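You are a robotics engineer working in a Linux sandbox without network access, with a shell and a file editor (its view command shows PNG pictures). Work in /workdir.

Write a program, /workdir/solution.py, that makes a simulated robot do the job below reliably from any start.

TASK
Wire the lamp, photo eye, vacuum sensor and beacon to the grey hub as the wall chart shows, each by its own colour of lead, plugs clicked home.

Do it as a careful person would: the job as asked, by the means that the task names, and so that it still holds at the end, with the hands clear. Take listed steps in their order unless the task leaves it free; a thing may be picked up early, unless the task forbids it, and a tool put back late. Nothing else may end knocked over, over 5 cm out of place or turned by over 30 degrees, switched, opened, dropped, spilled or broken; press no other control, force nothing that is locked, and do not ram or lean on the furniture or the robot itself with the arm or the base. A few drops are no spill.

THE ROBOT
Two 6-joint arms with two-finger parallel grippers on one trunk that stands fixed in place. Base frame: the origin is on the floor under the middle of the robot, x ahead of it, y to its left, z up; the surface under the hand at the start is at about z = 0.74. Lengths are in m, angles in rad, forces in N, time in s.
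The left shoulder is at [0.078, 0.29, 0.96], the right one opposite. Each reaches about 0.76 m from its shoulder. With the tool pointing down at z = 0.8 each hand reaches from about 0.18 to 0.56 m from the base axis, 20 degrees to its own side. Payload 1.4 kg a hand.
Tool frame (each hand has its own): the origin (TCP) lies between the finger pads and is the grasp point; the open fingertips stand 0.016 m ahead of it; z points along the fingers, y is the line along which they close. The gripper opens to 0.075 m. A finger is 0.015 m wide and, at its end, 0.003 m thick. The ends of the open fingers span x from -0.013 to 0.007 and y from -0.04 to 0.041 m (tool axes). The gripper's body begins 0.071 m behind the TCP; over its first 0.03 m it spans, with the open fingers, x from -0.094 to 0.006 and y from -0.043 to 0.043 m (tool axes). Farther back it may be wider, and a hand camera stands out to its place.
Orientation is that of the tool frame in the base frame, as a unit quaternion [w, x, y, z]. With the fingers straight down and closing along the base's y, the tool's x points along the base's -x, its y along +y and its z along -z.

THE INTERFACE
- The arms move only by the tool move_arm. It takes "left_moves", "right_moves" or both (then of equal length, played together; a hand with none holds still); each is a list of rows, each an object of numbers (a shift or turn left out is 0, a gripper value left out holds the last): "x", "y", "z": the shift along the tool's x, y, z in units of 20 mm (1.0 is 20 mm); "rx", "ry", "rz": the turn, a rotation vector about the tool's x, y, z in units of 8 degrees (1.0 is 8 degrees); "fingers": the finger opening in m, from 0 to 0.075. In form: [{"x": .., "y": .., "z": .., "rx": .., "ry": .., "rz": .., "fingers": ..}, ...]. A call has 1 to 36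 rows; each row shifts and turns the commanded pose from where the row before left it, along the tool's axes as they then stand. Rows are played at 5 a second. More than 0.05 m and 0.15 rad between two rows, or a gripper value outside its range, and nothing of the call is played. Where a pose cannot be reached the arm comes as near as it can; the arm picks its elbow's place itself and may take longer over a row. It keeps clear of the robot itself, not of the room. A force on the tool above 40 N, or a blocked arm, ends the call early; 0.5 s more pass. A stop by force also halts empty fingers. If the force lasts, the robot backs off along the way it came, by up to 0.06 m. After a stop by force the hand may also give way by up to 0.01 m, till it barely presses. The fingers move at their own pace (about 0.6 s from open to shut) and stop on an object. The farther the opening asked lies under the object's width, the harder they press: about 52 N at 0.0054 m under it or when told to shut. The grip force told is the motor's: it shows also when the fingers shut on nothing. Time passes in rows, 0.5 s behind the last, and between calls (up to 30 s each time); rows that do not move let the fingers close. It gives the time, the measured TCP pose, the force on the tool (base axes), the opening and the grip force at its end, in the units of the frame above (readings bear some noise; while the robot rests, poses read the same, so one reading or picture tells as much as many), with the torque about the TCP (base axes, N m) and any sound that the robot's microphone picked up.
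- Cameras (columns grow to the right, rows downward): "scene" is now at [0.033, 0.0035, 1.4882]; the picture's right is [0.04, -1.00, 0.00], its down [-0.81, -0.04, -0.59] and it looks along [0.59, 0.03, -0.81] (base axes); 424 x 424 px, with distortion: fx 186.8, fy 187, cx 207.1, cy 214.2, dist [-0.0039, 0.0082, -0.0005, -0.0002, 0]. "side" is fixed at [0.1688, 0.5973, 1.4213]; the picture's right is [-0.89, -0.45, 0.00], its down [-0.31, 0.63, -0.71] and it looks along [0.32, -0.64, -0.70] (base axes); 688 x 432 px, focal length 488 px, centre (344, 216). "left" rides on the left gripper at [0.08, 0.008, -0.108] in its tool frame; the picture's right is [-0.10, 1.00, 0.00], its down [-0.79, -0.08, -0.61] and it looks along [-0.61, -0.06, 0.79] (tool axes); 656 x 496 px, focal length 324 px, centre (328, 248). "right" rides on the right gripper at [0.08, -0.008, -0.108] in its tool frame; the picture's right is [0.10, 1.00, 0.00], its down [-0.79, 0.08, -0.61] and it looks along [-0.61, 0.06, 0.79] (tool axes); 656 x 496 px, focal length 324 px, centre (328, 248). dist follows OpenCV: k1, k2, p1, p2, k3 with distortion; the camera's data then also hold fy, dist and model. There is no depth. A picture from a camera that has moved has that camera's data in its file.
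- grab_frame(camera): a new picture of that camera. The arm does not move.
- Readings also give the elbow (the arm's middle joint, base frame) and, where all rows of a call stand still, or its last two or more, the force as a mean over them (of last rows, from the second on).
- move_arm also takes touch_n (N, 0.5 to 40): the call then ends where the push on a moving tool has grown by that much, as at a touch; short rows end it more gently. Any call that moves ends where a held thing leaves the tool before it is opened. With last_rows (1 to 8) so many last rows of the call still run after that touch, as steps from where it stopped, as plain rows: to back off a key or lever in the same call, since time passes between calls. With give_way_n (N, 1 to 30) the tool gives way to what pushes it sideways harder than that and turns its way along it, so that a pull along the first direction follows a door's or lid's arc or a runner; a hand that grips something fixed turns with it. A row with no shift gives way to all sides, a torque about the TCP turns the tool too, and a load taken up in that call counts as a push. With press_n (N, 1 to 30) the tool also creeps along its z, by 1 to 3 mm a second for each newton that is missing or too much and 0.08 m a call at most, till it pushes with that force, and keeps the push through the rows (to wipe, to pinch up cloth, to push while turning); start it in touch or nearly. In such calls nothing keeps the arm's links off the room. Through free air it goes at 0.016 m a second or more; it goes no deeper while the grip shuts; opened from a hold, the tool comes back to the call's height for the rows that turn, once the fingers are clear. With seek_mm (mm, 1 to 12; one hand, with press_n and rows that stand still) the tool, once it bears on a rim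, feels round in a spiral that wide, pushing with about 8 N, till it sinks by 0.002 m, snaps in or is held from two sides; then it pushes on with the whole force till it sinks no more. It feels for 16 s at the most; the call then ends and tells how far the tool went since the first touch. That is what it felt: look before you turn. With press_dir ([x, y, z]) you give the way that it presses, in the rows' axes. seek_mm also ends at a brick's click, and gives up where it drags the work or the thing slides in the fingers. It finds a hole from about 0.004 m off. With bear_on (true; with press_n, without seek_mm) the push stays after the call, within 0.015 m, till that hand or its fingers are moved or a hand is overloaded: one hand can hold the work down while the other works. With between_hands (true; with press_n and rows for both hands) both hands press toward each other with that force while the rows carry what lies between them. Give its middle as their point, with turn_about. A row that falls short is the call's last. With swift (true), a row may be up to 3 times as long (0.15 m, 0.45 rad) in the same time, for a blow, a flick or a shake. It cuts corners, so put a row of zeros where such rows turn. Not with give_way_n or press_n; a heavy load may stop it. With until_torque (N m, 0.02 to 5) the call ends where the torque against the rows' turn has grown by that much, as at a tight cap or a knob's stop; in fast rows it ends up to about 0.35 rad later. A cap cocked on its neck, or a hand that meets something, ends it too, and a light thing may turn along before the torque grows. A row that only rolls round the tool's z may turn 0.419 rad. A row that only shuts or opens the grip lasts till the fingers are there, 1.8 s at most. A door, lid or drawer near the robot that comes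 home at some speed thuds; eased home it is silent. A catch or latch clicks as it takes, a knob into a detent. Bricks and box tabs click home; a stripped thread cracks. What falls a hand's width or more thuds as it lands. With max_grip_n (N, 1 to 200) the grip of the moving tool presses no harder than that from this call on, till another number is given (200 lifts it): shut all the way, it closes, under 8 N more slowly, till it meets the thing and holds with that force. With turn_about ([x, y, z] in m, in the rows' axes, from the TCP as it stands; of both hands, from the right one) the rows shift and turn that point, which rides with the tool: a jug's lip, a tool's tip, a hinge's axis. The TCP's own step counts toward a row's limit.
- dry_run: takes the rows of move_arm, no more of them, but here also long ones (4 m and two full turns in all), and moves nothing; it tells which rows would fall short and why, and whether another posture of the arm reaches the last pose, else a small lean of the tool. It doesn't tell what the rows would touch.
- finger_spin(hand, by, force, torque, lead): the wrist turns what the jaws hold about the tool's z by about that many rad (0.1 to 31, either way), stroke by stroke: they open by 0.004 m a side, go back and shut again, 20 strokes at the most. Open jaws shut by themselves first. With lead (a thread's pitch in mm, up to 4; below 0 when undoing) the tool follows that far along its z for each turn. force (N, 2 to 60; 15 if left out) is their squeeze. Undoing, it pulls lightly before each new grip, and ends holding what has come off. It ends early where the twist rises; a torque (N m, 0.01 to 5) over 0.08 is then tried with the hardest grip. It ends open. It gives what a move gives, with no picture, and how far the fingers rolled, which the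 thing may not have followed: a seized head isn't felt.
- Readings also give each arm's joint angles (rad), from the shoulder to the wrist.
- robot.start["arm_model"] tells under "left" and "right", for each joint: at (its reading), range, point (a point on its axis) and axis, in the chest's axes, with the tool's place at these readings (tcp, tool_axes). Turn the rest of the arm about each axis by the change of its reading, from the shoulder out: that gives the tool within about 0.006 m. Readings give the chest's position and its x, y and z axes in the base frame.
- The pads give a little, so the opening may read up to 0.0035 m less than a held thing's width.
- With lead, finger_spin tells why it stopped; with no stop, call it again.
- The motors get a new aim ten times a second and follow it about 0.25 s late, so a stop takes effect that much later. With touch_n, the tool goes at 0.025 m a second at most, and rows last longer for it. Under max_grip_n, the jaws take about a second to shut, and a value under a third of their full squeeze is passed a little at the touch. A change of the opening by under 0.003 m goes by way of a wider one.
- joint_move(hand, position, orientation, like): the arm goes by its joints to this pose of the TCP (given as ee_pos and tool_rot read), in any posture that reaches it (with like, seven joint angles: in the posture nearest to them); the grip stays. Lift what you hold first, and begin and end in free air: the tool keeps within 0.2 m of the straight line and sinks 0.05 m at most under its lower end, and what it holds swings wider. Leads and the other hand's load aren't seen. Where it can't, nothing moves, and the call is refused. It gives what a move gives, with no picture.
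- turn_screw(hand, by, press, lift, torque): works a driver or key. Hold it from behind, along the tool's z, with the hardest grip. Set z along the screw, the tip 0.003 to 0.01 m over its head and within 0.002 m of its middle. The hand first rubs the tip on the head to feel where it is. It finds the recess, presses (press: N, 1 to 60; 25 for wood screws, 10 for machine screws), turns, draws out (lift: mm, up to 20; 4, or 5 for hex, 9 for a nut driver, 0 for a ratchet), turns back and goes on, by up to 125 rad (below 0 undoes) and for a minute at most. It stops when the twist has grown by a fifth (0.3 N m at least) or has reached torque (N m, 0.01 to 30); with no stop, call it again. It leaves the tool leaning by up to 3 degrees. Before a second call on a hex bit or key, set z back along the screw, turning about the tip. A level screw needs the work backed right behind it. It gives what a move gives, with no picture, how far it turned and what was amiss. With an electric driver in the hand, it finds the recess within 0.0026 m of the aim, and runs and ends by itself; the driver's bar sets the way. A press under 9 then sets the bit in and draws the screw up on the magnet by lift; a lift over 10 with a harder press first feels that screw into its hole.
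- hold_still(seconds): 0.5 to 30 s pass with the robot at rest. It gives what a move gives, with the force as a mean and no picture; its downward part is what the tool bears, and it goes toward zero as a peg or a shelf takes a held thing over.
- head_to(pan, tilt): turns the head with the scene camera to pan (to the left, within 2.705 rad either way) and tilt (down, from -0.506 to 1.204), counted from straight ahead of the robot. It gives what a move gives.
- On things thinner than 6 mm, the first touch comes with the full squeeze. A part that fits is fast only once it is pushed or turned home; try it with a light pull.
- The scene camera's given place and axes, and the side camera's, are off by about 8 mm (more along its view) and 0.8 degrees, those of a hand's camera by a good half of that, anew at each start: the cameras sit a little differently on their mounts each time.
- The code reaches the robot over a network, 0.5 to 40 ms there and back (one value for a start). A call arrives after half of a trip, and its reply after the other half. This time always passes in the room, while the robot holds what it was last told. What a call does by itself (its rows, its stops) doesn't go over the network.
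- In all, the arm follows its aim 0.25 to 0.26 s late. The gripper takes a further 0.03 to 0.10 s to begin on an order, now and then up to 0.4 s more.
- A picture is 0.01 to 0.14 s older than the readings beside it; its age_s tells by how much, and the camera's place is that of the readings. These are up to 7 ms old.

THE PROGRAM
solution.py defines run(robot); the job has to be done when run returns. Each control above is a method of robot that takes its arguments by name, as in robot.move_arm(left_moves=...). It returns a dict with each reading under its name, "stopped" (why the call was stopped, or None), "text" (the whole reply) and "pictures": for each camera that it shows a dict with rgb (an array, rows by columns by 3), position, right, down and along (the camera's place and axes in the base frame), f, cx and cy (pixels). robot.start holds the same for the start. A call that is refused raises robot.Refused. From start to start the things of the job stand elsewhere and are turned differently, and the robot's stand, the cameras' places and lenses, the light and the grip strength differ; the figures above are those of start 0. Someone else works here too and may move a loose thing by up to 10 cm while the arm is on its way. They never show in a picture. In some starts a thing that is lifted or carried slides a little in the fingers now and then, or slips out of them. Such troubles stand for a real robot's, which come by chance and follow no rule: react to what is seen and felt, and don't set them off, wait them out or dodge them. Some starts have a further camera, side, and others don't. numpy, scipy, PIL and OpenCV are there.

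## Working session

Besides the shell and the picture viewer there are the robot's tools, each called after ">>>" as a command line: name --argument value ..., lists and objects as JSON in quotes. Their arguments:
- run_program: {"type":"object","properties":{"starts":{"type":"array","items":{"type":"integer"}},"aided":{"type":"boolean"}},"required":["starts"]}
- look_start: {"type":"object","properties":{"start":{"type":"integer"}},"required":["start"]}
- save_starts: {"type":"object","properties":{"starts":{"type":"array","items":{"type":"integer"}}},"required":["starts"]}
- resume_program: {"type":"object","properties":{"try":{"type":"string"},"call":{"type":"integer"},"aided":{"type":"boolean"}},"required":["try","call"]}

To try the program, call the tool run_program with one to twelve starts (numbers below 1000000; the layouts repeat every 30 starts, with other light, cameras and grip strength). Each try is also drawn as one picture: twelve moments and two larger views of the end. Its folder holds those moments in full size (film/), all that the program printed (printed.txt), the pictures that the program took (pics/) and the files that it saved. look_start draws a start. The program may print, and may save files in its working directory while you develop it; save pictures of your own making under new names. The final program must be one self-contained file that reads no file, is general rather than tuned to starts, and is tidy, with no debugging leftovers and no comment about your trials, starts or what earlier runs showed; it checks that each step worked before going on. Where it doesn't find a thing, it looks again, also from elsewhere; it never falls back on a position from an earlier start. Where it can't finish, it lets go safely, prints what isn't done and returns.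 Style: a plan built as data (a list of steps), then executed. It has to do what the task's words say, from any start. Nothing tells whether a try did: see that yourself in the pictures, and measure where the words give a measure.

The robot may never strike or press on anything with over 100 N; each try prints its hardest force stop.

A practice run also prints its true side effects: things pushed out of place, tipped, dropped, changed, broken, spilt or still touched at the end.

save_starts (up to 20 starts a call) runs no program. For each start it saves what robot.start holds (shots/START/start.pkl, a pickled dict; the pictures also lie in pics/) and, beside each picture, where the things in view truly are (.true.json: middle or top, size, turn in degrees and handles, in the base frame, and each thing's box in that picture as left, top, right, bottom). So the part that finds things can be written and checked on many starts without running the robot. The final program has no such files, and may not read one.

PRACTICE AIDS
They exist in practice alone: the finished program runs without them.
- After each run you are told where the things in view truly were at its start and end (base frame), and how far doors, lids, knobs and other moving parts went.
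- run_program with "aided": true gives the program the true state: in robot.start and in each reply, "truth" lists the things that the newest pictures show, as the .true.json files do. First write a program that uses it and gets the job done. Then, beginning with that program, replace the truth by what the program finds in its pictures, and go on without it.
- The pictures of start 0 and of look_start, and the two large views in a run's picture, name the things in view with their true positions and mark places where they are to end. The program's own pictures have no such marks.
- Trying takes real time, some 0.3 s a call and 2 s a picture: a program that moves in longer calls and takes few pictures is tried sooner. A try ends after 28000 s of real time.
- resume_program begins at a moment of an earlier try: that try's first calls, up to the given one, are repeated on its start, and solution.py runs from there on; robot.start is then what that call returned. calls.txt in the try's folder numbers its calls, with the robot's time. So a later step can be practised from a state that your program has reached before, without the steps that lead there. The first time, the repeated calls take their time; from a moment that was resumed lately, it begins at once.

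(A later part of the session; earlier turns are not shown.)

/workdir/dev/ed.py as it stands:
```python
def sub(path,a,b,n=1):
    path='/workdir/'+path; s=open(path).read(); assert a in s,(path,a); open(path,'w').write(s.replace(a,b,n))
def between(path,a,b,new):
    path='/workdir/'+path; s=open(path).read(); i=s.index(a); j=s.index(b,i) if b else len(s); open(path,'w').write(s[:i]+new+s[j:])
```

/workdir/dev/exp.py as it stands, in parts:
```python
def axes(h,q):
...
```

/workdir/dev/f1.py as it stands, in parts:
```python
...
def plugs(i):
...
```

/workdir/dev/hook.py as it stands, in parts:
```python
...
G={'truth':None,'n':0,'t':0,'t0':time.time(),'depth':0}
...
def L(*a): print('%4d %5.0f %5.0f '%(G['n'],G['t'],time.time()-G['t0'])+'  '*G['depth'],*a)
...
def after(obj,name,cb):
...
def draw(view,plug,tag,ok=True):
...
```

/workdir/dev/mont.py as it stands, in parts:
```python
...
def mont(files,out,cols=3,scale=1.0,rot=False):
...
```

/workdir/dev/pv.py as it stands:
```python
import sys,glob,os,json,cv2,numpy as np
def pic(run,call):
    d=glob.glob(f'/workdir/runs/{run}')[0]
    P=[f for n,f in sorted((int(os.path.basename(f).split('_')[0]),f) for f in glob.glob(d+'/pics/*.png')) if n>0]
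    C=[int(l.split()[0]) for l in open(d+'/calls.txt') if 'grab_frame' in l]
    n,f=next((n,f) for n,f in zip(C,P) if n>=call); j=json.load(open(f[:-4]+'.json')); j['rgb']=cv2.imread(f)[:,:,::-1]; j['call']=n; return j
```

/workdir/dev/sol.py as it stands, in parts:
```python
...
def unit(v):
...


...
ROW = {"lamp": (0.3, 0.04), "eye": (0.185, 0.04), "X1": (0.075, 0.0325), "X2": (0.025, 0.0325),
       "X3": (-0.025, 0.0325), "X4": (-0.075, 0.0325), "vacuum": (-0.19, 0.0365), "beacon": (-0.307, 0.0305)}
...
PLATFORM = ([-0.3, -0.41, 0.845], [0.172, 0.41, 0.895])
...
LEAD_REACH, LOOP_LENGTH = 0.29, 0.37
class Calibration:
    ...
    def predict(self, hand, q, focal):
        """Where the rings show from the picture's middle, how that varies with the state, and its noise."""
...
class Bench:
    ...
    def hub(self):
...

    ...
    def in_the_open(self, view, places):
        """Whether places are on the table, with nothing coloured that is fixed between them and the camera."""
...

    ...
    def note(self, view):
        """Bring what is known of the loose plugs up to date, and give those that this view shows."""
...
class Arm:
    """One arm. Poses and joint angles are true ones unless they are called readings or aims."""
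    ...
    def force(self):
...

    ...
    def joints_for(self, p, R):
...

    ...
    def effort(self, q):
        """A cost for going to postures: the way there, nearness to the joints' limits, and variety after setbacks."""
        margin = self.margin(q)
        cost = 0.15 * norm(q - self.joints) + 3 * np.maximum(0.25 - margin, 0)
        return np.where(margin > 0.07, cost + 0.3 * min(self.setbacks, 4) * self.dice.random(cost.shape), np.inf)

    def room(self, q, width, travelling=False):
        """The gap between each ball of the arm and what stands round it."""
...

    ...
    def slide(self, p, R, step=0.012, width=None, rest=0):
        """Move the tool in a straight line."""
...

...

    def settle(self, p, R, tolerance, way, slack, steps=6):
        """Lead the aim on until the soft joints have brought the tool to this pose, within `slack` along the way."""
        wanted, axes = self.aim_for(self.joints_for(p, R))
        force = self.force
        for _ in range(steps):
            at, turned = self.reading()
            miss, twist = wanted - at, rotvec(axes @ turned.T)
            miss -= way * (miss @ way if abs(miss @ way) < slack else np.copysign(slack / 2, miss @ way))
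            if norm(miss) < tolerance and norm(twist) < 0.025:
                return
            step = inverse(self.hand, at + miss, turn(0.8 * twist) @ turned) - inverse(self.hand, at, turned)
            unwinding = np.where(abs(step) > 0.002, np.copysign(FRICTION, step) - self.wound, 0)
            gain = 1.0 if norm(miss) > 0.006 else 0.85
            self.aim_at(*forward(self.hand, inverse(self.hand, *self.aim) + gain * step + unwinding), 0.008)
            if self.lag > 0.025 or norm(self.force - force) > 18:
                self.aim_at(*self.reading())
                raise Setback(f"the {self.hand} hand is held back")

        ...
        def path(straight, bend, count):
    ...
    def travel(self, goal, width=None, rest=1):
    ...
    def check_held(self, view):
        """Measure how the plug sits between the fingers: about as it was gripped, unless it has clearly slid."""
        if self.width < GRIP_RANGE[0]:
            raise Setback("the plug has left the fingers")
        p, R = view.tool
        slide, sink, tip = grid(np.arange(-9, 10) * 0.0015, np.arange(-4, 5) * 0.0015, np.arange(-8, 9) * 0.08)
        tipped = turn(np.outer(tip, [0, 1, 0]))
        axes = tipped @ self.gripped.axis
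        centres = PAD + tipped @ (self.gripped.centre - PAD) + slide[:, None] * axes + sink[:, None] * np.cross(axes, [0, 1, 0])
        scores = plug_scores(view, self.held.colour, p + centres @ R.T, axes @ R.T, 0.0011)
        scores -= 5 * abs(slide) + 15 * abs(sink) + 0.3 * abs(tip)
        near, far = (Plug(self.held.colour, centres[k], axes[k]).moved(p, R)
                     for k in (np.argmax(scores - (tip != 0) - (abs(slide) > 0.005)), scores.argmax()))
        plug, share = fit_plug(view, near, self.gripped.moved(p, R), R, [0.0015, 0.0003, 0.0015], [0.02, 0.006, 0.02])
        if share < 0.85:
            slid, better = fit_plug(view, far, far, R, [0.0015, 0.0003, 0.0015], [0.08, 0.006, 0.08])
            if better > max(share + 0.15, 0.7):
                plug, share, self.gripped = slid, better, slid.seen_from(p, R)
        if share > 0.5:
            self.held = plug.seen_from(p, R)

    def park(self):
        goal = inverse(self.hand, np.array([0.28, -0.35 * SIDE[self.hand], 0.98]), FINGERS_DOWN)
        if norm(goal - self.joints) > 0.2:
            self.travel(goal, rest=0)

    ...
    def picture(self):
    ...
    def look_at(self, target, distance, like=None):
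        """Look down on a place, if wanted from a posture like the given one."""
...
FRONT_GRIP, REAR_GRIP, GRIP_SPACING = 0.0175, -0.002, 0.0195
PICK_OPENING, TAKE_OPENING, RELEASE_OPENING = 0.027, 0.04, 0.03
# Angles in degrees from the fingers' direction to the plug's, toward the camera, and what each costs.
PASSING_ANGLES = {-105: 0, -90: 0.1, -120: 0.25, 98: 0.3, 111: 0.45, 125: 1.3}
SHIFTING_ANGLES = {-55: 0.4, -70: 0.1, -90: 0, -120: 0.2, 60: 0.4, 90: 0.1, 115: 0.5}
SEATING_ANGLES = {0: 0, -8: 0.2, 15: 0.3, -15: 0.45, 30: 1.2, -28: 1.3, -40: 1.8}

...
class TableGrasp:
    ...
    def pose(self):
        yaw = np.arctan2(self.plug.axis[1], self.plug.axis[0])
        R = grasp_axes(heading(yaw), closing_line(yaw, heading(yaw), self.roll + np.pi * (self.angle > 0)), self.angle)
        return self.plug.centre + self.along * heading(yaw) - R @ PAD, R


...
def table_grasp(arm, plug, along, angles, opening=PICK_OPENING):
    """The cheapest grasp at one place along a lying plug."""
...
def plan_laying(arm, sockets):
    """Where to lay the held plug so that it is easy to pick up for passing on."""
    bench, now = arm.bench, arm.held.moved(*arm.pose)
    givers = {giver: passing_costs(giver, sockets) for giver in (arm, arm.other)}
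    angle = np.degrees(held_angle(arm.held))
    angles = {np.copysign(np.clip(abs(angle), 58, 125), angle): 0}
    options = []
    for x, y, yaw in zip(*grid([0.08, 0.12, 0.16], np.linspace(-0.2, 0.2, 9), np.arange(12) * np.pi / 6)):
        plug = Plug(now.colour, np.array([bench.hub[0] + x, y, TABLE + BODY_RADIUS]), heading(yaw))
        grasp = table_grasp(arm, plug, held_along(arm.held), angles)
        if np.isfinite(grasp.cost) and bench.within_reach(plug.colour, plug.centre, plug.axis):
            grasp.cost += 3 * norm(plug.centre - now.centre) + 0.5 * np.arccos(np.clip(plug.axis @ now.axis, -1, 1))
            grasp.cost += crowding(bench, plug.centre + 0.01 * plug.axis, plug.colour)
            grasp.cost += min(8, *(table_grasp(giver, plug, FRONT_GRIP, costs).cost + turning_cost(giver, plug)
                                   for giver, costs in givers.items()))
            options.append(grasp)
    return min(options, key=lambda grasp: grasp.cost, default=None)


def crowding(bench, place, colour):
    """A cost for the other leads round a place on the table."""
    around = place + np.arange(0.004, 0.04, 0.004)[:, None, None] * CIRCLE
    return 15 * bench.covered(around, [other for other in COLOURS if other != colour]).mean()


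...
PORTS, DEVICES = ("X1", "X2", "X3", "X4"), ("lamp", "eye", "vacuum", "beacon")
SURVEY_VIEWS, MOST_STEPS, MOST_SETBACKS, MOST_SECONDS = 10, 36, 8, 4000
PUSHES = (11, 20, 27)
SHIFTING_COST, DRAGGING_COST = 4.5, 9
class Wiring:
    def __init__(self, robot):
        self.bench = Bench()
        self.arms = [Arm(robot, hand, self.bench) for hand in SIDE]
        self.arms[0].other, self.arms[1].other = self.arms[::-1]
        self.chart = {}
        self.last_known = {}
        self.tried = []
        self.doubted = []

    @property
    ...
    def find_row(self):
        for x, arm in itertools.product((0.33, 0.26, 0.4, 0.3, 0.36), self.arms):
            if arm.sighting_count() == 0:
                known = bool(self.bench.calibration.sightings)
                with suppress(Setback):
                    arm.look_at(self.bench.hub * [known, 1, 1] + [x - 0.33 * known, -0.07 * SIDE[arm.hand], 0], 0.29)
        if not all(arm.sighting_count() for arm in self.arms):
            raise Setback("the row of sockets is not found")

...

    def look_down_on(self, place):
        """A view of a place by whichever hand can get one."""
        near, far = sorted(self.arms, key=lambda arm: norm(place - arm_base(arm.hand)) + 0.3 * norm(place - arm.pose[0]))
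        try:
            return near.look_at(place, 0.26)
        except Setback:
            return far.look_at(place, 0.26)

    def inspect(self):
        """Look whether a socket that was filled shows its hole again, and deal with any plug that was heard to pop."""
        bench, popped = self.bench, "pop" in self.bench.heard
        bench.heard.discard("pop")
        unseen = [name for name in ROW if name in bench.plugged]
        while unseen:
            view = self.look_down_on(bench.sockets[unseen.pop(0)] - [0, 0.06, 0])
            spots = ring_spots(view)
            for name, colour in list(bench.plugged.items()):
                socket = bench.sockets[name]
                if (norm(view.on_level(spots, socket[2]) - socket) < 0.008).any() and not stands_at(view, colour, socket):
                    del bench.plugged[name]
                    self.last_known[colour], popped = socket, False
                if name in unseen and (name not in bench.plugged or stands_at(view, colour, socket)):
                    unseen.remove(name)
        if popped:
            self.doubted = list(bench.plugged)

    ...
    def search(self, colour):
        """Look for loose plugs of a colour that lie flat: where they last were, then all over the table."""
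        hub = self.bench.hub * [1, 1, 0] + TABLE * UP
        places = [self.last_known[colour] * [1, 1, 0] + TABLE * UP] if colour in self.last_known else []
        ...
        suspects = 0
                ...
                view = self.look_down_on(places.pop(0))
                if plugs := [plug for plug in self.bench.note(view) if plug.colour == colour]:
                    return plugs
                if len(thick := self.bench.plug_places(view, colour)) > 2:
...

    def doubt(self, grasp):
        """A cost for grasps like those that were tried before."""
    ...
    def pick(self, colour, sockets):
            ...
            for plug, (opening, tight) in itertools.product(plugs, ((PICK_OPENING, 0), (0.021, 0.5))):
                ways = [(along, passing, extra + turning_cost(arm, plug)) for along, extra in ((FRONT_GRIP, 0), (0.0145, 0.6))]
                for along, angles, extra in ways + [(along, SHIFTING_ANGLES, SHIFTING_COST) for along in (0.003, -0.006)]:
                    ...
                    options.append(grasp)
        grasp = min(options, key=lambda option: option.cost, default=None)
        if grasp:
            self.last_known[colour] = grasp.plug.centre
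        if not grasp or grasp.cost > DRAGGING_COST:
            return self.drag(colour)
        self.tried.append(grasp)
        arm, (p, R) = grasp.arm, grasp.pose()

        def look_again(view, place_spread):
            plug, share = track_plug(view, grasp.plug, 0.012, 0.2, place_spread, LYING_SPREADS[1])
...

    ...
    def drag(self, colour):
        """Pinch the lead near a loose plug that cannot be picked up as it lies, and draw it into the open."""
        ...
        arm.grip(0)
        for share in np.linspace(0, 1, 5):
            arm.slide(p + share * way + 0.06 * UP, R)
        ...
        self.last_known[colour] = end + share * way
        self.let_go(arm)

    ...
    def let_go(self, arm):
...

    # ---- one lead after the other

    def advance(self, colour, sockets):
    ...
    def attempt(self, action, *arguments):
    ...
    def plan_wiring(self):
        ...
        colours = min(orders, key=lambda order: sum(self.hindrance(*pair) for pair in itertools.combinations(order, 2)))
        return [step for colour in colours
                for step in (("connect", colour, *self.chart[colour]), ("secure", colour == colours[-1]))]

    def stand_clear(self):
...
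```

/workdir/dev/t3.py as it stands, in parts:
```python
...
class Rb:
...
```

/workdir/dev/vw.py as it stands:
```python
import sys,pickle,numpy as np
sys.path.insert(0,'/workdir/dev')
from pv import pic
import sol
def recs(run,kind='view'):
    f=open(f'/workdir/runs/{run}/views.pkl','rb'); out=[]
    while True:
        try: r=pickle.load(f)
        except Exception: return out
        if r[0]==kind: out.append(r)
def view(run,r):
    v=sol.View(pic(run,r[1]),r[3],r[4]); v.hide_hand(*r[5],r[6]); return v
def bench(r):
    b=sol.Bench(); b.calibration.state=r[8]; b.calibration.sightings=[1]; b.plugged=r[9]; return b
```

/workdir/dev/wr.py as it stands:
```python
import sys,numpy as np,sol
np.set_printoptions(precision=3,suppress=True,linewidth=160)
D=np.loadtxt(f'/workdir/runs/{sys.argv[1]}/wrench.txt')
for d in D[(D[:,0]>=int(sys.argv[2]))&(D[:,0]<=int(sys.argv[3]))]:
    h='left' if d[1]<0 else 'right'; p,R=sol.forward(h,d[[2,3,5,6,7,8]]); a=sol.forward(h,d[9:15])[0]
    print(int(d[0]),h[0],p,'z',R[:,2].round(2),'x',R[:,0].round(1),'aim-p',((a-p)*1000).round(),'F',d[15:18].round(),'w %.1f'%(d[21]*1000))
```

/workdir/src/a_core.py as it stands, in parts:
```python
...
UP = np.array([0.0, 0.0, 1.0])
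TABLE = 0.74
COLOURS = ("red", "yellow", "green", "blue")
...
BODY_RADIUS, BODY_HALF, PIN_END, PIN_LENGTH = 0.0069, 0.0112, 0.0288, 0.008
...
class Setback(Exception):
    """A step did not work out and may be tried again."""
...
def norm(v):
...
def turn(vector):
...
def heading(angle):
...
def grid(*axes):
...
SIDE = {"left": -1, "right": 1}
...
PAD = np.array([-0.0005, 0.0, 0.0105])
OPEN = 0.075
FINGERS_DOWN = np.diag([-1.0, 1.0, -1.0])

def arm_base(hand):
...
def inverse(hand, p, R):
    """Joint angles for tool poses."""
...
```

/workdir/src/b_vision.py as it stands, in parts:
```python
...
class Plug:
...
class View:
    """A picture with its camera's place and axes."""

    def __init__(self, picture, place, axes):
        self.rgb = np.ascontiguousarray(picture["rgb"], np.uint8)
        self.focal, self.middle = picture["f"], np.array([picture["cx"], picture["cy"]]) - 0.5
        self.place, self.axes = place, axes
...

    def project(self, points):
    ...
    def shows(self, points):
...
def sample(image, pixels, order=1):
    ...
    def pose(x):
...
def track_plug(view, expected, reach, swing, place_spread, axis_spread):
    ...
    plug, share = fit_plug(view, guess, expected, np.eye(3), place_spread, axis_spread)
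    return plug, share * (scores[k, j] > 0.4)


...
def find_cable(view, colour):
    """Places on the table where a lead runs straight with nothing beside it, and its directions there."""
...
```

```bash
cd /workdir/dev && ls ../shots | wc -l; cat > wb.py <<'E'
from vw import *
import cv2,glob,os
np.set_printoptions(precision=2,suppress=True,linewidth=200)
out={c:[] for c in sol.COLOURS}
for d in sorted(glob.glob('/workdir/runs/01[3-9]_*')):
    run=os.path.basename(d)
    R={r[1]:r for r in recs(run)}; G=[]
    for f in recs(run,'fit')[::2]:
        if f[4]<.75 or f[1] not in R: continue
        v=view(run,R[f[1]]); p=sol.Plug(**f[3])
        pts=p.centre+np.linspace(-.008,.004,7)[:,None,None]*p.axis+np.linspace(-.004,.004,5)[:,None]*sol.unit(np.cross(p.axis,v.place-p.centre))
        t=v.place-p.centre; pts=pts+0.006*sol.unit(t-p.axis*(t@p.axis))
        pts=pts[v.shows(pts)]
        if len(pts)<10: continue
        rgb=np.stack([sol.sample(v.rgb[...,k],v.project(pts)) for k in range(3)],-1)
        g=v.rgb[440:,220:440].reshape(-1,3).mean(0); g=g/g.mean(); G.append(g)
        h=lambda x:np.median(cv2.cvtColor(np.clip(x,0,255).astype(np.uint8)[None],cv2.COLOR_RGB2HSV)[0].astype(float)+0,0)
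        out[p.colour].append(np.r_[h(rgb),h(rgb/g)[:2]])
    if G: print(run,np.percentile(G,[0,50,100],axis=0).T.ravel())
for c,o in out.items():
    o=np.array(o); o[:,[0,3]]=(o[:,[0,3]]+20)%180-20; print(c,len(o)); print(np.percentile(o,[0,5,25,50,95,100],axis=0).T.round())
E
python3 wb.py
```

```text
30
013_start0 [0.98 0.99 1.04 1.01 1.01 1.02 0.94 0.99 1.01]
013_start1 [1.   1.01 1.06 0.98 0.99 1.01 0.94 1.   1.  ]
013_start10 [1.01 1.03 1.11 1.01 1.02 1.05 0.84 0.95 0.98]
013_start13 [0.98 0.99 1.07 0.98 1.   1.01 0.93 1.01 1.03]Traceback (most recent call last):
  File "/workdir/dev/wb.py", line 7, in <module>
    R={r[1]:r for r in recs(run)}; G=[]
                       ~~~~^^^^^
  File "/workdir/dev/vw.py", line 6, in recs
    f=open(f'/workdir/runs/{run}/views.pkl','rb'); out=[]
FileNotFoundError: [Errno 2] No such file or directory: '/workdir/runs/014_start0/views.pkl'
```

```bash
cd /workdir/dev && sed -i "s/    run=os.path.basename(d)/    run=os.path.basename(d)\n    if not os.path.exists(d+'\/views.pkl'): continue/" wb.py && python3 wb.py | tail -28; python3 - <<'E'
import glob,cv2,numpy as np
G=[]
for f in sorted(glob.glob('/workdir/shots/*/pics/*_left.png')+glob.glob('/workdir/shots/*/pics/*_right.png')):
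    im=cv2.imread(f)[:,:,::-1]; g=im[440:,220:440].reshape(-1,3).mean(0); G.append(np.r_[g/g.mean(),g[0]/g[2],g.mean()])
print(np.percentile(G,[0,5,50,95,100],axis=0).round(2))
E
```

```text
013_start13 [0.98 0.99 1.07 0.98 1.   1.01 0.93 1.01 1.03]
017_start34 [0.98 1.   1.08 1.   1.   1.02 0.9  1.   1.02]
018_start47 [0.95 0.96 1.   1.   1.02 1.04 0.98 1.02 1.05]
018_start58 [1.   1.04 1.13 1.   1.02 1.03 0.85 0.94 0.99]
red 61
[[  0.   1.   1.   2.   3.   4.]
 [129. 160. 167. 177. 194. 201.]
 [ 45.  60.  89. 108. 194. 221.]
 [  0.   1.   1.   1.   2.   5.]
 [126. 148. 167. 177. 193. 204.]]
yellow 100
[[ 21.  22.  23.  24.  25.  26.]
 [139. 169. 197. 206. 231. 242.]
 [ 46.  66. 114. 194. 248. 254.]
 [ 21.  22.  23.  24.  25.  26.]
 [139. 170. 196. 204. 229. 243.]]
green 91
[[ 53.  58.  67.  68.  69.  71.]
 [ 77. 118. 147. 152. 172. 190.]
 [ 41.  53.  82. 135. 166. 186.]
 [ 55.  64.  68.  68.  69.  72.]
 [ 78. 114. 148. 153. 172. 184.]]
blue 97
[[108. 109. 110. 110. 111. 112.]
 [ 60. 139. 163. 168. 187. 192.]
 [ 40.  63. 110. 169. 214. 231.]
 [108. 109. 110. 110. 111. 112.]
 [108. 149. 166. 171. 187. 189.]]
[[ 0.94  0.97  0.87  0.89 28.92]
 [ 0.96  0.99  0.93  0.94 31.86]
 [ 1.    1.01  0.99  1.01 40.16]
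 [ 1.06  1.02  1.03  1.14 52.78]
 [ 1.16  1.03  1.05  1.33 60.05]]
```

```bash
cd /workdir && cp -r src src_v3 && cd dev && cat > /tmp/e1.py <<'E'
from ed import *
B,C,D,E_,F=('src/%s.py'%n for n in ('b_vision','c_world','d_arm','e_job','f_job'))
sub(B,'''    """A picture with its camera's place and axes."""
''','''    """A hand camera's picture, with its place and axes; the grey gripper in it sets the white balance."""
''')
sub(B,'''        self.rgb = np.ascontiguousarray(picture["rgb"], np.uint8)
''','''        rgb = np.asarray(picture["rgb"], np.float32)
        grey = rgb[-len(rgb) // 9:, rgb.shape[1] // 3:-rgb.shape[1] // 3].mean((0, 1)) + 1
        self.rgb = np.ascontiguousarray(np.minimum(rgb * np.clip(grey.mean() / grey, 0.85, 1.2), 255), np.uint8)
''')
sub(B,"share * (scores[k, j] > 0.4)","share * (scores[k, j] > 0.2 and scores[k, j] + share > 0.95)")
sub(D,'''        """A cost for going to postures: the way there, nearness to the joints' limits, and variety after setbacks."""
        margin = self.margin(q)
        cost = 0.15 * norm(q - self.joints) + 3 * np.maximum(0.25 - margin, 0)
''','''        """A cost for postures: the way there, joints near their limits, a straight elbow, and variety after setbacks."""
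        margin = self.margin(q)
        cost = 0.15 * norm(q - self.joints) + 3 * np.maximum(0.25 - margin, 0) + 3 * np.maximum(0.9 - q[..., 2], 0)
''')
sub(D,"if better > max(share + 0.15, 0.7):","if better > max(share + 0.15, 0.7 if share < 0.5 else 0.88):")
sub(D,'''    def settle(self''','''    def draw(self, places, R, width=None):
        """Slide through these places until something holds the hand back, and tell how many it has got to."""
        for count, place in enumerate(places):
            self.slide(place, R, width=width)
            if self.lag > 0.017:
                return count
        return len(places)

    def settle(self''')
sub(D,'''    def park(self):
        goal = inverse(self.hand, np.array([0.28, -0.35 * SIDE[self.hand], 0.98]), FINGERS_DOWN)
''','''    def park(self, lift=0):
        place = np.array([0.28 + lift / 2, -0.35 * SIDE[self.hand], 0.98 + lift])
        goal = inverse(self.hand, place, turn([0, -6 * lift, 0]) @ FINGERS_DOWN)
''')
sub(E_,'''        return self.plug.centre + self.along * heading(yaw) - R @ PAD, R
''','''        centre = np.minimum(self.plug.centre, [np.inf, np.inf, TABLE + BODY_RADIUS + 0.001])
        return centre + self.along * heading(yaw) - R @ PAD, R
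''')
sub(E_,'''            grasp.cost += crowding(''','''            grasp.cost += 12 * max((now.centre - plug.centre) @ now.axis, 0)
            grasp.cost += crowding(''')
sub(E_,'''def crowding(''','''def plan_combing(arm, socket, gap):
    """How to put the open hand's front finger down before the row, to pass a plug on its way to a gap: cost and pose."""
    way = np.sign(gap[1] - socket[1])
    aside, ahead, height, yaw, lean = grid([0.06, 0.035], [0.035, 0.027, 0.019, 0.011], [0.06, 0.075, 0.09],
                                           [0, 0.3, -0.3, 0.6, -0.6], [0, 0.2])
    R = turn(np.outer(lean, [0, 1, 0])) @ turn(np.outer(yaw - way * np.pi / 2, UP)) @ FINGERS_DOWN
    p = np.c_[socket[0] - ahead, socket[1] - way * aside, TABLE + height] - R @ [0, -way * OPEN / 2, FINGER_TIP]
    stages = [p + 0.1 * UP, *np.linspace(p, p * [1, 0, 1] + gap * [0, 1, 0], 12)]
    q = arm.joints_for(np.array(stages + [gap + [COMB_DEPTH, 0, 0.02] + 0 * p]), R)
    cost = arm.effort(q).max(0) + 20 * (height - ahead - aside) + 1.5 * abs(yaw) + lean
    cost += np.where(arm.room(q, OPEN).min((0, 2)) > 0.004, 0, np.inf)
    return cost.min(), p[cost.argmin()], R[cost.argmin()]


def crowding(''')
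sub(E_,"PICK_OPENING, TAKE_OPENING, RELEASE_OPENING = 0.027, 0.04, 0.03\n","PICK_OPENING, PINCH_OPENING, TAKE_OPENING, RELEASE_OPENING = 0.027, 0.013, 0.04, 0.03\nCOMB_DEPTH = 0.16\n")
sub(E_,"SEATING_ANGLES = {","PINCHING_ANGLES = {-70: 0.5, -90: 0, -110: 0.5, 70: 0.5, 90: 0, 110: 0.5}\nSEATING_ANGLES = {")
sub('src/a_core.py',"OPEN = 0.075\n","OPEN, FINGER_TIP = 0.075, 0.016\n")
sub(F,'''        self.doubted = []
''','''        self.combed = []
        self.doubted = []
''')
between(F,'    def look_down_on(','    def inspect(','''    def look_down_on(self, place, R=None):
        """A view of a place by whichever hand can get one, if wanted with tool axes like these."""
        for arm in sorted(self.arms, key=lambda arm: norm(place - arm_base(arm.hand)) + 0.3 * norm(place - arm.pose[0])):
            with suppress(Setback):
                return arm.look_at(place, 0.26, None if R is None else arm.joints_for(place + [0.05, 0, 0.14], R))
        raise Setback("neither camera can get a view")

''')
sub(F,'''                ways = [(along, passing,''','''                # The other plug is dragged along with this one, and must not end up against the row.
                tight += sum(45 * np.clip(self.bench.hub[0] + 0.1 - other.centre[0], 0, 0.06) for other in plugs
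                             if other.centre[0] < plug.centre[0])
                ways = [(along, passing,''')
sub(F,"tight += sum(45 *","tight += sum(35 *")
sub(F,'''        if not grasp or grasp.cost > DRAGGING_COST:
            return self.drag(colour)
''','''        if not grasp or grasp.cost > DRAGGING_COST:
            astray = all(plug.centre[0] < self.bench.hub[0] + 0.02 for plug in plugs)
            if astray and colour in self.bench.plugged.values() and self.arms[0].dice.random() < 0.5:
                return self.comb(colour)
            return self.drag(colour)
''')
between(F,'        bench.note(view)\n        places, directions = find_cable','        grasp = min(options','''        plugs = [plug for plug in bench.note(view) if plug.colour == colour]
        places, directions = find_cable(view, colour)
        pieces = [Plug(colour, places[k], directions[k]) for k in np.flatnonzero(bench.in_the_open(view, places))]
        pieces += [Plug(colour, plug.centre - 0.026 * plug.axis - 0.002 * UP, plug.axis) for plug in plugs]
        options = []
        for piece, arm, (opening, tight) in itertools.product(pieces, self.arms, ((0.022, 0), (PINCH_OPENING, 0.6))):
            grasp = table_grasp(arm, piece, 0, PINCHING_ANGLES, opening)
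            grasp.cost += tight + 40 * norm(piece.centre - end) + self.doubt(grasp)
            options.append(grasp)
''')
between(F,'        for share in np.linspace(0, 1, 5):','        self.let_go(arm)','''        share = arm.draw(p + np.linspace(0, way, 5) + np.clip(norm(grasp.plug.centre - end), 0.05, 0.1) * UP, R) / 5
        arm.slide(arm.pose[0] * [1, 1, 0] + (p[2] + 0.006) * UP, R)
        self.last_known[colour] = end + share * way
''')
sub(F,'''    # ---- one lead after the other
''','''    # ---- keeping the leads off the robot

    def comb(self, colour):
        """Hook a lead that has gone over the front of the row, and draw it back through a gap between the plugs."""
        sockets, seated = self.bench.sockets, [name for name in self.chart[colour] if name in self.bench.plugged]
        row, ends = np.array(list(sockets.values())), np.array([sockets[name] for name in self.chart[colour]])
        gaps = ((row[1:] + row[:-1]) / 2)[norm(row[1:] - row[:-1]) > 0.09]
        gap = gaps[norm(gaps - ends.mean(0)).argmin()]
        options = [(*plan_combing(arm, sockets[name], gap), arm, name) for arm in self.arms for name in seated]
        cost, p, R, arm, name = min(options, key=lambda option: option[0] + 2 * self.combed.count(option[-1]))
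        if not np.isfinite(cost):
            raise Setback(f"the loop of the {colour} lead is out of reach")
        self.combed.append(name)
        slack = np.sqrt(max(COMB_DEPTH ** 2 - norm(sockets[seated[0]] - sockets[seated[-1]]) ** 2 / 4, 0.07 ** 2))
        back = [gap + [x, 0, max(0.055 - 0.6 * x, 0.005)] for x in np.linspace(0.02, slack, 7)]
        arm.other.park()
        arm.travel(arm.joints_for(p + 0.1 * UP, R), OPEN, rest=0)
        with suppress(Setback):
            arm.slide(p, R, 0.02)
            arm.settle(p, R, 0.003, R[:, 0], 0.01, steps=2)
            arm.draw(np.linspace(p, [p[0], gap[1] + 0.01 * R[1, 0], p[2]], 6)[1:], R)
            if abs(arm.pose[0][1] - gap[1]) < 0.025:
                arm.draw(back, R, PINCH_OPENING)
        p = arm.pose[0]
        arm.draw(np.linspace(p, p * [1, 1, 0] + 0.95 * UP, 5)[1:], R)

    def leads_on_robot(self):
        """The connected leads that reach the edge of the robot's platform."""
        edge = np.array([PLATFORM[1][0], self.bench.hub[1], 0.87])
        rim = edge + np.transpose(grid(np.r_[-12:7:6], np.r_[-360:360:2], np.r_[-34:40:4])) / 1000
        hits, bare = dict.fromkeys(COLOURS, 0), False
        for y in (0.24, 0.08, -0.08, -0.24):
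            view = self.look_down_on(edge + [0, y, 0], FINGERS_DOWN)
            shown = view.shows(rim)
            near = {colour: sample(cv2.dilate(view.mask[colour], np.ones((9, 9))), view.project(rim), 0) for colour in COLOURS}
            hits = {colour: hits[colour] + near[colour] * shown for colour in COLOURS}
            bare |= shown & (sum(near.values()) == 0)
        sockets = self.bench.sockets
        return [colour for colour, ends in self.chart.items() if colour in self.bench.plugged.values()
                and ((hits[colour] > 1) & ~bare & (sum(norm(rim - sockets[end] - 0.05 * UP) for end in ends) < LOOP_LENGTH)).any()]

    def tidy(self):
        for rounds_left in range(MOST_COMBINGS, -1, -1):
            colours = self.leads_on_robot()
            if not colours:
                return
            if rounds_left:
                self.attempt(self.comb, min(colours, key=lambda colour: sum(map(self.combed.count, self.chart[colour]))))
        print(f"not done: leads may still touch the robot ({', '.join(colours)})")

    # ---- one lead after the other
''')
sub(F,"SURVEY_VIEWS, MOST_STEPS, MOST_SETBACKS, MOST_SECONDS = 10, 36, 8, 4000","SURVEY_VIEWS, MOST_STEPS, MOST_SETBACKS, MOST_COMBINGS, MOST_SECONDS = 10, 36, 8, 7, 4000")
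sub(F,'''        return [step for colour in colours
                for step in (("connect", colour, *self.chart[colour]), ("secure", colour == colours[-1]))]
''','''        steps = [step for colour in colours for step in (("connect", colour, *self.chart[colour]), ("secure", False))]
        return steps and steps + [("tidy",), ("secure", True)]
''')
sub(F,'''            with suppress(Setback):
                arm.park()
''','''            with suppress(Setback):
                arm.park(0.1)
''')
E
python3 /tmp/e1.py 2>&1 || PYTHONPATH=/workdir/dev python3 /tmp/e1.py
cat > resume.py <<'E'


# ======== dev resume
def restore(robot):
    job=Wiring(robot); c=job.bench.calibration
    c.state=np.array(SAVED['state']); c.prior=c.state.copy(); c.spread=np.eye(len(c.state))*1e-7; c.prior_weight=np.linalg.inv(c.spread)
    c.mounts={h:(np.array(a),np.array(b)) for h,(a,b) in SAVED['mounts'].items()}
    q=inverse('left',np.array([.3,.1,.95]),FINGERS_DOWN); c.sightings=[('left',q,324,[4,5],c.predict('left',q,324)[0][4:6])]
    Arm.sighting_count=lambda s:10
    job.bench.plugged=dict(SAVED['plugged']); job.chart={'red':('X2','lamp'),'yellow':('X1','eye'),'green':('X3','beacon'),'blue':('X4','vacuum')}
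    return job
def _run(robot):
    job=restore(robot); PLAN(job)
E
cat > mkres.py <<'E'
from vw import *
run,call=sys.argv[1],int(sys.argv[2]); R=[r for r in recs(run) if r[1]<=call]; M={}
for r in R:
    c=bench(r).calibration; car=r[5][1]@sol.turn(c.state[c.PART[r[2]]][15:]); M[r[2]]=((car.T@(r[3]-r[5][0])).tolist(),(car.T@r[4]).tolist())
open('/tmp/saved.py','w').write('\nSAVED=%r\n'%dict(state=R[-1][8].tolist(),mounts=M,plugged=R[-1][9])+'def PLAN(job): '+sys.argv[3]+'\n')
E
cat >> hook.py <<'E'
after(Wiring,'leads_on_robot',lambda r,s:L('on robot',r))
after(Arm,'draw',lambda r,a,pl,R,w=None:L('draw',a.hand,r,'of',len(pl),'at',a.pose[0].round(3),'x',R[:,0].round(2),'F',a.force.round(1)))
E
./build.sh; python3 mkres.py 018_start47 793 "job.execute([('tidy',),('stand_clear',)])"; cd ..; dev/build.sh dev/hook.py dev/resume.py /tmp/saved.py; cat dev/t3.py
```

```text
Traceback (most recent call last):
  File "/tmp/e1.py", line 1, in <module>
    from ed import *
ModuleNotFoundError: No module named 'ed'
from vw import *
from sol import *
np.set_printoptions(precision=4,suppress=True)
class Rb:
    class Refused(Exception): pass
    start=pickle.load(open('/workdir/shots/0/start.pkl','rb'))
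    def __init__(s): s.r=dict(s.start)
    def move_arm(s,**k):
        for key,rows in k.items():
            h=key[:-6]; w,x,y,z=s.r[h+'_tool_rot']; R=Rotation.from_quat([x,y,z,w]).as_matrix(); p=np.array(s.r[h+'_ee_pos']); assert 1<=len(rows)<=36
            for r in rows: p=p+R@np.array([r[c] for c in 'xyz'])*.02; R=R@turn(np.array([r['r'+c] for c in 'xyz'])*np.radians(8))
            s.r=dict(s.r); s.r[h+'_ee_pos']=p; s.r[h+'_tool_rot']=np.roll(Rotation.from_matrix(R).as_quat(),1); s.r['stopped']=None
        return s.r
job=Wiring(Rb()); a=job.arms[0]; a.park(); print(a.pose[0]); a.grip(.02); p,R=a.pose; a.settle(p+[.01,0,-.01],R,.001,UP,.002); print(a.pose[0]-p); a.shift(np.array([0,-.2,0]),.004); print(a.pose[0]-p,a.reply['time'])
for run in ['013_start0','013_start1','013_start10','013_start13']:
    RS=recs(run); L=open(f'/workdir/runs/{run}/log.txt').read().split('\n')
    a=[int(l.split()[0]) for l in L if '> read_chart' in l][0]; b=[int(l.split()[0]) for l in L if '> connect' in l][0]
    labels={c:[] for c in COLOURS}; B=bench([r for r in RS if r[1]<=b][-1])
    for r in RS:
        if 40<r[1]<=a: B.note(view(run,r))
        if a<r[1]<=b:
            v=view(run,r)
            for c in COLOURS: labels[c]+=chart_labels(v,np.array([B.hub[0]+WALL_BEHIND,B.hub[1],0.93]),c)
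    P,D=(read_words([[pair[end] for pair in pairs] for pairs in labels.values()], words) for end, words in enumerate((PORTS, DEVICES)))
    job.chart=dict(zip(COLOURS,zip(P,D))); job.bench=B; print(job.plan_wiring()[::2],len(B.lying))
    for r in RS[-4:]:
        v=view(run,r); B=bench(r); sp=ring_spots(v)
        print('  ',r[1],{n:('S' if stands_at(v,c,B.sockets[n]) else '')+('H' if (norm(v.on_level(sp,B.sockets[n][2])-B.sockets[n])<.008).any() else '') for n,c in B.plugged.items()})
```

```bash
cd /workdir/dev && cat > t4.py <<'E'
exec(open('t3.py').read().split('job=Wiring')[0])
import time
job=Wiring(Rb()); r=recs('018_start47')[-1]; c=job.bench.calibration; c.sightings=[('left',)]; job.bench.plugged=r[9]
job.chart={'red':('X2','lamp'),'yellow':('X1','eye'),'green':('X3','beacon'),'blue':('X4','vacuum')}
for d in ([0,0,0],[0,-.1,0],[-.008,-.05,0],[.05,0,0],[.2,-.1,0]):
    c.state=r[8].copy(); c.state[36:]+=np.tile(d,8); S=job.bench.sockets; print(job.bench.hub)
    for name in ROW:
        gap=(S['X1']+S['eye'])/2 if ROW[name][0]>0 else (S['X4']+S['vacuum'])/2
        o=[(*plan_combing(a,S[name],gap),a.hand) for a in job.arms]; cost,p,R,h=min(o,key=lambda x:x[0]); way=np.sign(gap[1]-S[name][1])
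        print('  ',name,[round(x[0],1) for x in o],((p+R@[0,-way*OPEN/2,.016]-S[name])*1000).round(),R[:,0].round(1),R[:,2].round(1))
c.state=r[8].copy(); job.comb('yellow'); job.comb('blue'); job.stand_clear(); print([ (a.pose[0],a.joints) for a in job.arms])
E
python3 t4.py
```

```text
[0.2191 0.0737 0.7716]
   lamp [np.float64(-0.1), np.float64(inf)] [-27.  60.  20.] [-0. -1.  0.] [-0.2  0.  -1. ]
   eye [np.float64(-0.1), np.float64(inf)] [-27.  60.  20.] [-0. -1.  0.] [-0.2  0.  -1. ]
   X1 [np.float64(-0.1), np.float64(inf)] [-27. -60.  28.] [-0.  1.  0.] [-0.2  0.  -1. ]
   X2 [np.float64(-0.1), np.float64(inf)] [-27. -60.  28.] [-0.  1.  0.] [-0.2  0.  -1. ]
   X3 [np.float64(1.0), np.float64(1.0)] [-19.  35.  28.] [-0.3 -1.   0. ] [ 0.  0. -1.]
   X4 [np.float64(1.0), np.float64(-0.1)] [-19.  60.  29.] [-0. -1.  0.] [ 0.  0. -1.]
   vacuum [np.float64(inf), np.float64(0.6)] [-35. -60.  25.] [-0.6  0.8  0.1] [-0.2  0.  -1. ]
   beacon [np.float64(inf), np.float64(inf)] [-35. -60.  32.] [-0.  1.  0.] [ 0.  0. -1.]
[ 0.2191 -0.0263  0.7716]
   lamp [np.float64(0.6), np.float64(inf)] [-27.  60.  20.] [-0.3 -1.   0.1] [-0.2  0.  -1. ]
   eye [np.float64(0.6), np.float64(inf)] [-27.  60.  20.] [-0.3 -1.   0.1] [-0.2  0.  -1. ]
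   X1 [np.float64(-0.1), np.float64(inf)] [-27. -60.  28.] [-0.  1.  0.] [-0.2  0.  -1. ]
   X2 [np.float64(0.3), np.float64(inf)] [-19. -60.  28.] [-0.3  1.   0. ] [ 0.  0. -1.]
   X3 [np.float64(inf), np.float64(-0.1)] [-27.  60.  28.] [-0. -1.  0.] [-0.2  0.  -1. ]
   X4 [np.float64(inf), np.float64(-0.1)] [-19.  60.  29.] [-0. -1.  0.] [ 0.  0. -1.]
   vacuum [np.float64(inf), np.float64(0.2)] [-35. -60.  25.] [-0.3  1.   0.1] [-0.2  0.  -1. ]
   beacon [np.float64(inf), np.float64(inf)] [-35. -60.  32.] [-0.  1.  0.] [ 0.  0. -1.]
[0.2111 0.0237 0.7716]
   lamp [np.float64(0.8), np.float64(inf)] [-19.  60.  35.] [-0.3 -1.   0.1] [-0.2  0.  -1. ]
   eye [np.float64(0.8), np.float64(inf)] [-19.  60.  35.] [-0.3 -1.   0.1] [-0.2  0.  -1. ]
   X1 [np.float64(0.1), np.float64(inf)] [-19. -60.  28.] [-0.  1.  0.] [-0.2  0.  -1. ]
   X2 [np.float64(0.1), np.float64(inf)] [-19. -60.  28.] [-0.  1.  0.] [-0.2  0.  -1. ]
   X3 [np.float64(inf), np.float64(0.4)] [-19.  60.  28.] [-0. -1.  0.] [-0.2  0.  -1. ]
   X4 [np.float64(inf), np.float64(0.1)] [-19.  60.  29.] [-0. -1.  0.] [-0.2  0.  -1. ]
   vacuum [np.float64(inf), np.float64(0.6)] [-27. -60.  25.] [-0.3  1.   0.1] [-0.2  0.  -1. ]
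   beacon [np.float64(inf), np.float64(inf)] [-35. -60.  32.] [-0.  1.  0.] [ 0.  0. -1.]
[0.2691 0.0737 0.7716]
   lamp [np.float64(-0.4), np.float64(inf)] [-35.  60.  20.] [-0. -1.  0.] [ 0.  0. -1.]
   eye [np.float64(-0.4), np.float64(inf)] [-35.  60.  20.] [-0. -1.  0.] [ 0.  0. -1.]
   X1 [np.float64(-0.4), np.float64(inf)] [-35. -60.  28.] [-0.  1.  0.] [ 0.  0. -1.]
   X2 [np.float64(-0.4), np.float64(inf)] [-35. -60.  28.] [-0.  1.  0.] [ 0.  0. -1.]
   X3 [np.float64(0.8), np.float64(1.0)] [-35.  60.  28.] [-0.6 -0.8  0. ] [ 0.  0. -1.]
   X4 [np.float64(0.8), np.float64(-0.3)] [-35.  60.  29.] [-0. -1.  0.] [ 0.  0. -1.]
   vacuum [np.float64(inf), np.float64(0.4)] [-35. -60.  25.] [-0.6  0.8  0. ] [ 0.  0. -1.]
   beacon [np.float64(inf), np.float64(inf)] [-35. -60.  32.] [-0.  1.  0.] [ 0.  0. -1.]
[ 0.4191 -0.0263  0.7716]
   lamp [np.float64(inf), np.float64(inf)] [-35.  60.  20.] [-0. -1.  0.] [ 0.  0. -1.]
   eye [np.float64(inf), np.float64(inf)] [-35.  60.  20.] [-0. -1.  0.] [ 0.  0. -1.]
   X1 [np.float64(inf), np.float64(inf)] [-35. -60.  28.] [-0.  1.  0.] [ 0.  0. -1.]
   X2 [np.float64(inf), np.float64(inf)] [-35. -60.  28.] [-0.  1.  0.] [ 0.  0. -1.]
   X3 [np.float64(inf), np.float64(2.5)] [-35.  35.  28.] [ 0.6 -0.8  0. ] [ 0.  0. -1.]
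   X4 [np.float64(inf), np.float64(2.0)] [-35.  60.  29.] [ 0.6 -0.8  0. ] [ 0.  0. -1.]
   vacuum [np.float64(inf), np.float64(1.5)] [-35. -60.  25.] [-0.  1.  0.] [ 0.  0. -1.]
   beacon [np.float64(inf), np.float64(2.6)] [-35. -35.  62.] [-0.  1.  0.] [ 0.  0. -1.]
[(array([0.3299, 0.3502, 1.0796]), array([-0.231 , -0.2986,  1.7383,  1.1148,  1.4415, -0.1917])), (array([ 0.3295, -0.3497,  1.08  ]), array([-0.231 , -0.2986,  1.7383,  1.1144,  1.4409, -0.1917]))]
```

>>> resume_program --try "018_start47" --call 793 --aided true

```text
start 47: the program ran to its end; ended at 1348 s after 200 calls; force stops 0; side effects: none; picture: runs/019_start47/film.png
truly, at the start (base frame, m): yellow lead middle [0.291, -0.187, 0.742]; yellow plug middle [0.341, -0.064, 0.747], turned -27.0 degrees; yellow plug middle [0.301, -0.05, 0.747], turned -76.0 degrees; red lead middle [0.317, 0.305, 0.742]; red plug middle [0.343, 0.172, 0.747], turned 23.0 degrees; red plug middle [0.3, 0.173, 0.747], turned 28.0 degrees; green lead middle [0.345, 0.178, 0.743]; green plug middle [0.33, 0.039, 0.747], turned -10.0 degrees; green plug middle [0.293, 0.059, 0.747], turned -9.0 degrees; blue lead middle [0.444, -0.15, 0.742]; blue plug middle [0.453, -0.015, 0.747], turned -8.0 degrees; blue plug middle [0.411, -0.019, 0.747], turned -164.0 degrees
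truly, at the end (base frame, m): yellow lead middle [0.246, 0.227, 0.898]; yellow plug middle [0.226, 0.255, 0.798], turned -108.0 degrees; yellow plug middle [0.226, 0.145, 0.79], turned -52.0 degrees; red lead middle [0.236, 0.192, 0.835]; red plug middle [0.224, 0.095, 0.789], turned -57.0 degrees; red plug middle [0.225, 0.369, 0.797], turned 102.0 degrees; green lead middle [0.224, -0.054, 0.828]; green plug middle [0.225, 0.044, 0.788], turned 74.0 degrees; green plug middle [0.225, -0.236, 0.787], turned -175.0 degrees; blue lead middle [0.224, -0.111, 0.831]; blue plug middle [0.227, -0.12, 0.794], turned -10.0 degrees; blue plug middle [0.225, -0.006, 0.791], turned -25.0 degrees
```

```bash
cd /workdir; d=$(ls -d runs/* | tail -1); echo $d; cut -c1-170 $d/log.txt | grep -v "stops so far" | head -60
```

```text
runs/019_start47
  10  1063  1763  on robot ['red', 'yellow', 'green', 'blue']
  10  1063  1763  > comb red
  20  1078  1797    draw left 5 of 5 at [0.237 0.204 0.811] x [-0.  1.  0.] F [ 0.8 -2.9 -0.8]
  24  1082  1808    draw left 3 of 7 at [0.25  0.205 0.808] x [-0.  1.  0.] F [-7.4 -1.3  1.7]
  28  1086  1822    draw left 4 of 4 at [0.249 0.204 0.949] x [-0.  1.  0.] F [-0.5  0.5 -1.4]
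  39  1106  1866  on robot ['yellow', 'green']
  39  1106  1866  > comb yellow
  48  1120  1897    draw left 5 of 5 at [0.236 0.208 0.812] x [-0.  1.  0.] F [ 1.3 -2.   1.2]
  51  1124  1908    draw left 2 of 7 at [0.255 0.209 0.803] x [-0.  1.  0.] F [-5.8  0.9  1.7]
  55  1130  1921    draw left 4 of 4 at [0.256 0.206 0.949] x [-0.  1.  0.] F [-0.4  0.5 -0.6]
  66  1149  1939  on robot ['red', 'yellow', 'green', 'blue']
  66  1149  1939  > comb green
  74  1160  1950    draw right 5 of 5 at [ 0.234 -0.069  0.816] x [-0.3  -0.96  0.  ] F [ 0.5  2.  -0.1]
  77  1162  1957    draw right 2 of 7 at [ 0.242 -0.066  0.809] x [-0.3  -0.96  0.  ] F [-5.  -1.2  0. ]
  81  1167  1968    draw right 4 of 4 at [ 0.24  -0.07   0.947] x [-0.3  -0.96  0.  ] F [ 1.1 -0.2 -0.6]
  92  1186  1986  on robot ['red', 'yellow', 'green', 'blue']
  92  1186  1986  > comb blue
 100  1196  1995    draw right 5 of 5 at [ 0.235 -0.07   0.815] x [-0.3  -0.96  0.  ] F [ 1.4  1.8 -0.1]
 103  1199  2004    draw right 2 of 7 at [ 0.256 -0.067  0.797] x [-0.3  -0.96  0.  ] F [-8.  -0.8  3.4]
 107  1205  2016    draw right 4 of 4 at [ 0.253 -0.072  0.946] x [-0.3  -0.96  0.  ] F [ 0.1 -0.3 -0.8]
 118  1224  2032  on robot ['red', 'yellow', 'green']
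 118  1224  2032  > comb red
 127  1240  2047    draw left 5 of 5 at [0.232 0.195 0.812] x [-0. -1.  0.] F [-2.2  0.7  0.5]
 131  1243  2057    draw left 3 of 7 at [0.254 0.203 0.808] x [-0. -1.  0.] F [-4.2  0.1  1.8]
 135  1248  2067    draw left 4 of 4 at [0.254 0.201 0.951] x [-0. -1.  0.] F [-0.7  0.5 -2. ]
 146  1268  2093  on robot ['green']
 146  1268  2093  > comb green
 154  1279  2103    draw right 5 of 5 at [ 0.235 -0.07   0.817] x [-0.3  -0.96  0.  ] F [ 1.2  2.6 -0.2]
 159  1283  2114    draw right 4 of 7 at [ 0.259 -0.068  0.8  ] x [-0.3  -0.96  0.  ] F [-5.2 -1.8  2.2]
 163  1288  2125    draw right 4 of 4 at [ 0.255 -0.072  0.948] x [-0.3  -0.96  0.  ] F [ 0.1 -0.9 -2.2]
 174  1307  2147  on robot ['red', 'green', 'blue']
 174  1307  2147  > comb blue
 182  1318  2167    draw right 5 of 5 at [ 0.22  -0.058  0.812] x [-0.55  0.83  0.11] F [-1.6 -2.2  0.4]
 183  1320  2174    draw right 0 of 7 at [ 0.217 -0.073  0.817] x [-0.55  0.83  0.11] F [-6.7 -2.2 -1.4]
 187  1325  2188    draw right 4 of 4 at [ 0.214 -0.079  0.948] x [-0.55  0.83  0.11] F [ 0.3 -0.4 -1.8]
 198  1344  2207  on robot ['red', 'green']
not done: leads may still touch the robot (red, green)
 200  1348  2209  END [] {'X2': 'red', 'lamp': 'red', 'X3': 'green', 'beacon': 'green', 'X1': 'yellow', 'eye': 'yellow', 'X4': 'blue', 'vacuum': 'blue'}
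 200  1348  2209  cal [ 0.1 -0.1  0.2  1.   2.4  2.4] [0.05 0.02 0.84 1.11 0.09] [0.2 0.7 0. ] [ 0.21 -0.27 -0.03] hub [0.219  0.0735 0.7715] [1, 4, 6, 4, 5, 5, 5, 4, 4, 
 200  1348  2209  cal [ 0.   0.2  0.1 -0.3 -1.9 -0.7] [ 0.04 -0.    0.7   0.96  0.87] [ 0.5 -0.  -0.5] [-0.19 -0.33 -0.01] hub [0.219  0.0735 0.7715] [1, 4, 6, 4, 5, 5, 5
 200  1348  2209  [[  -2.6   -1.5   -0.6   -0.3    0.3    0.7    1.9    2.9]
 [ 299.8  184.8   75.1   25.   -25.   -74.9 -189.7 -307.6]
 [   8.7    8.8    0.7    0.    -0.     0.1    3.2   -3.1]]
```

```bash
cd /workdir; head -3 runs/019_start47/calls.txt | cut -c1-100; tail -2 runs/019_start47/calls.txt | cut -c1-100; ls runs/019_start47/pics | grep png | head -50 | tr '\n' ' '; cd dev; python3 - <<'E'
import glob,cv2,os
from mont import mont
P=sorted(f for f in glob.glob('/workdir/runs/019_start47/pics/*.png') if 'left' in f or 'right' in f)[-32:]
ims=[]
for f in P[:8]+P[-4:]:
    im=cv2.imread(f); cv2.putText(im,os.path.basename(f),(5,22),0,.7,(255,0,255),2); ims.append(im)
mont(ims,'/tmp/m.png',4,.68)
E
python3 wr.py 019_start47 12 28
```

```text
1 2.2 s move_arm
2 6.5 s move_arm
3 6.5 s grab_frame
992 1345.6 s move_arm
993 1347.5 s move_arm
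1002_right.png 1023_right.png 1026_left.png 1028_left.png 1031_right.png 1047_right.png 1050_left.png 1052_left.png 1055_right.png 855_right.png 858_left.png 860_left.png 863_right.png 884_right.png 888_left.png 890_left.png 893_right.png 912_right.png 915_left.png 917_left.png 920_right.png 939_right.png 942_left.png 944_left.png 947_right.png 965_right.png 969_left.png 971_left.png 974_right.png 994_right.png 997_left.png 999_left.png 12 l [0.236 0.029 0.915] z [-0.2  -0.05 -0.98] x [ 0.   1.  -0.1] aim-p [-5.  1. -5.] F [ 0.  0. -0.] w 74.6
13 l [0.239 0.025 0.819] z [-0.19 -0.06 -0.98] x [ 0.   1.  -0.1] aim-p [-8.  5. -9.] F [-1. -0.  2.] w 74.6
14 l [0.233 0.025 0.811] z [-0.22 -0.05 -0.98] x [ 0.   1.  -0.1] aim-p [-11.   5. -10.] F [-0. -0.  2.] w 74.6
15 l [0.23  0.026 0.809] z [-0.22 -0.04 -0.97] x [ 0.   1.  -0.1] aim-p [-11.   5.  -8.] F [-0.  1.  0.] w 74.6
16 l [0.235 0.061 0.811] z [-0.21 -0.05 -0.98] x [ 0.   1.  -0.1] aim-p [-3.  3. -2.] F [ 1. -2. -0.] w 74.6
17 l [0.236 0.096 0.811] z [-0.22 -0.05 -0.98] x [ 0.   1.  -0.1] aim-p [-4.  3. -2.] F [ 1. -0. -1.] w 74.6
18 l [0.236 0.128 0.812] z [-0.21 -0.05 -0.98] x [ 0.   1.  -0.1] aim-p [-4.  6. -4.] F [ 1. -2. -1.] w 74.6
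19 l [0.24  0.161 0.81 ] z [-0.19 -0.07 -0.98] x [ 0.   1.  -0.1] aim-p [-7.  9. -2.] F [ 2. -2. -1.] w 74.6
20 l [0.239 0.196 0.811] z [-0.2  -0.07 -0.98] x [ 0.   1.  -0.1] aim-p [-5.  9. -3.] F [ 1. -3. -1.] w 74.6
21 l [0.234 0.194 0.82 ] z [-0.23 -0.05 -0.97] x [ 0.   1.  -0.1] aim-p [ 6.  1. -2.] F [-2.  2. -1.] w 13.3
22 l [0.242 0.194 0.816] z [-0.23 -0.05 -0.97] x [ 0.   1.  -0.1] aim-p [ 8.  0. -4.] F [-4. -0.  1.] w 13.4
23 l [0.249 0.195 0.812] z [-0.25 -0.05 -0.97] x [ 0.   1.  -0.1] aim-p [12. -1. -6.] F [-5. -0.  1.] w 13.4
24 l [0.252 0.197 0.808] z [-0.28 -0.05 -0.96] x [ 0.   1.  -0.1] aim-p [19. -2. -8.] F [-7. -1.  2.] w 13.6
25 l [0.25  0.194 0.843] z [-0.22 -0.06 -0.97] x [ 0.   1.  -0.1] aim-p [2. 2. 0.] F [-1. -1. -2.] w 13.3
26 l [0.252 0.195 0.88 ] z [-0.21 -0.06 -0.98] x [ 0.   1.  -0.1] aim-p [ 0.  2. -1.] F [ 1.  0. -1.] w 13.3
27 l [0.251 0.195 0.915] z [-0.21 -0.06 -0.98] x [ 0.   1.  -0.1] aim-p [ 1.  2. -0.] F [-1.  1. -1.] w 13.3
28 l [0.251 0.195 0.949] z [-0.21 -0.06 -0.98] x [ 0.   1.  -0.1] aim-p [1. 2. 1.] F [-0.  0. -1.] w 13.3
```

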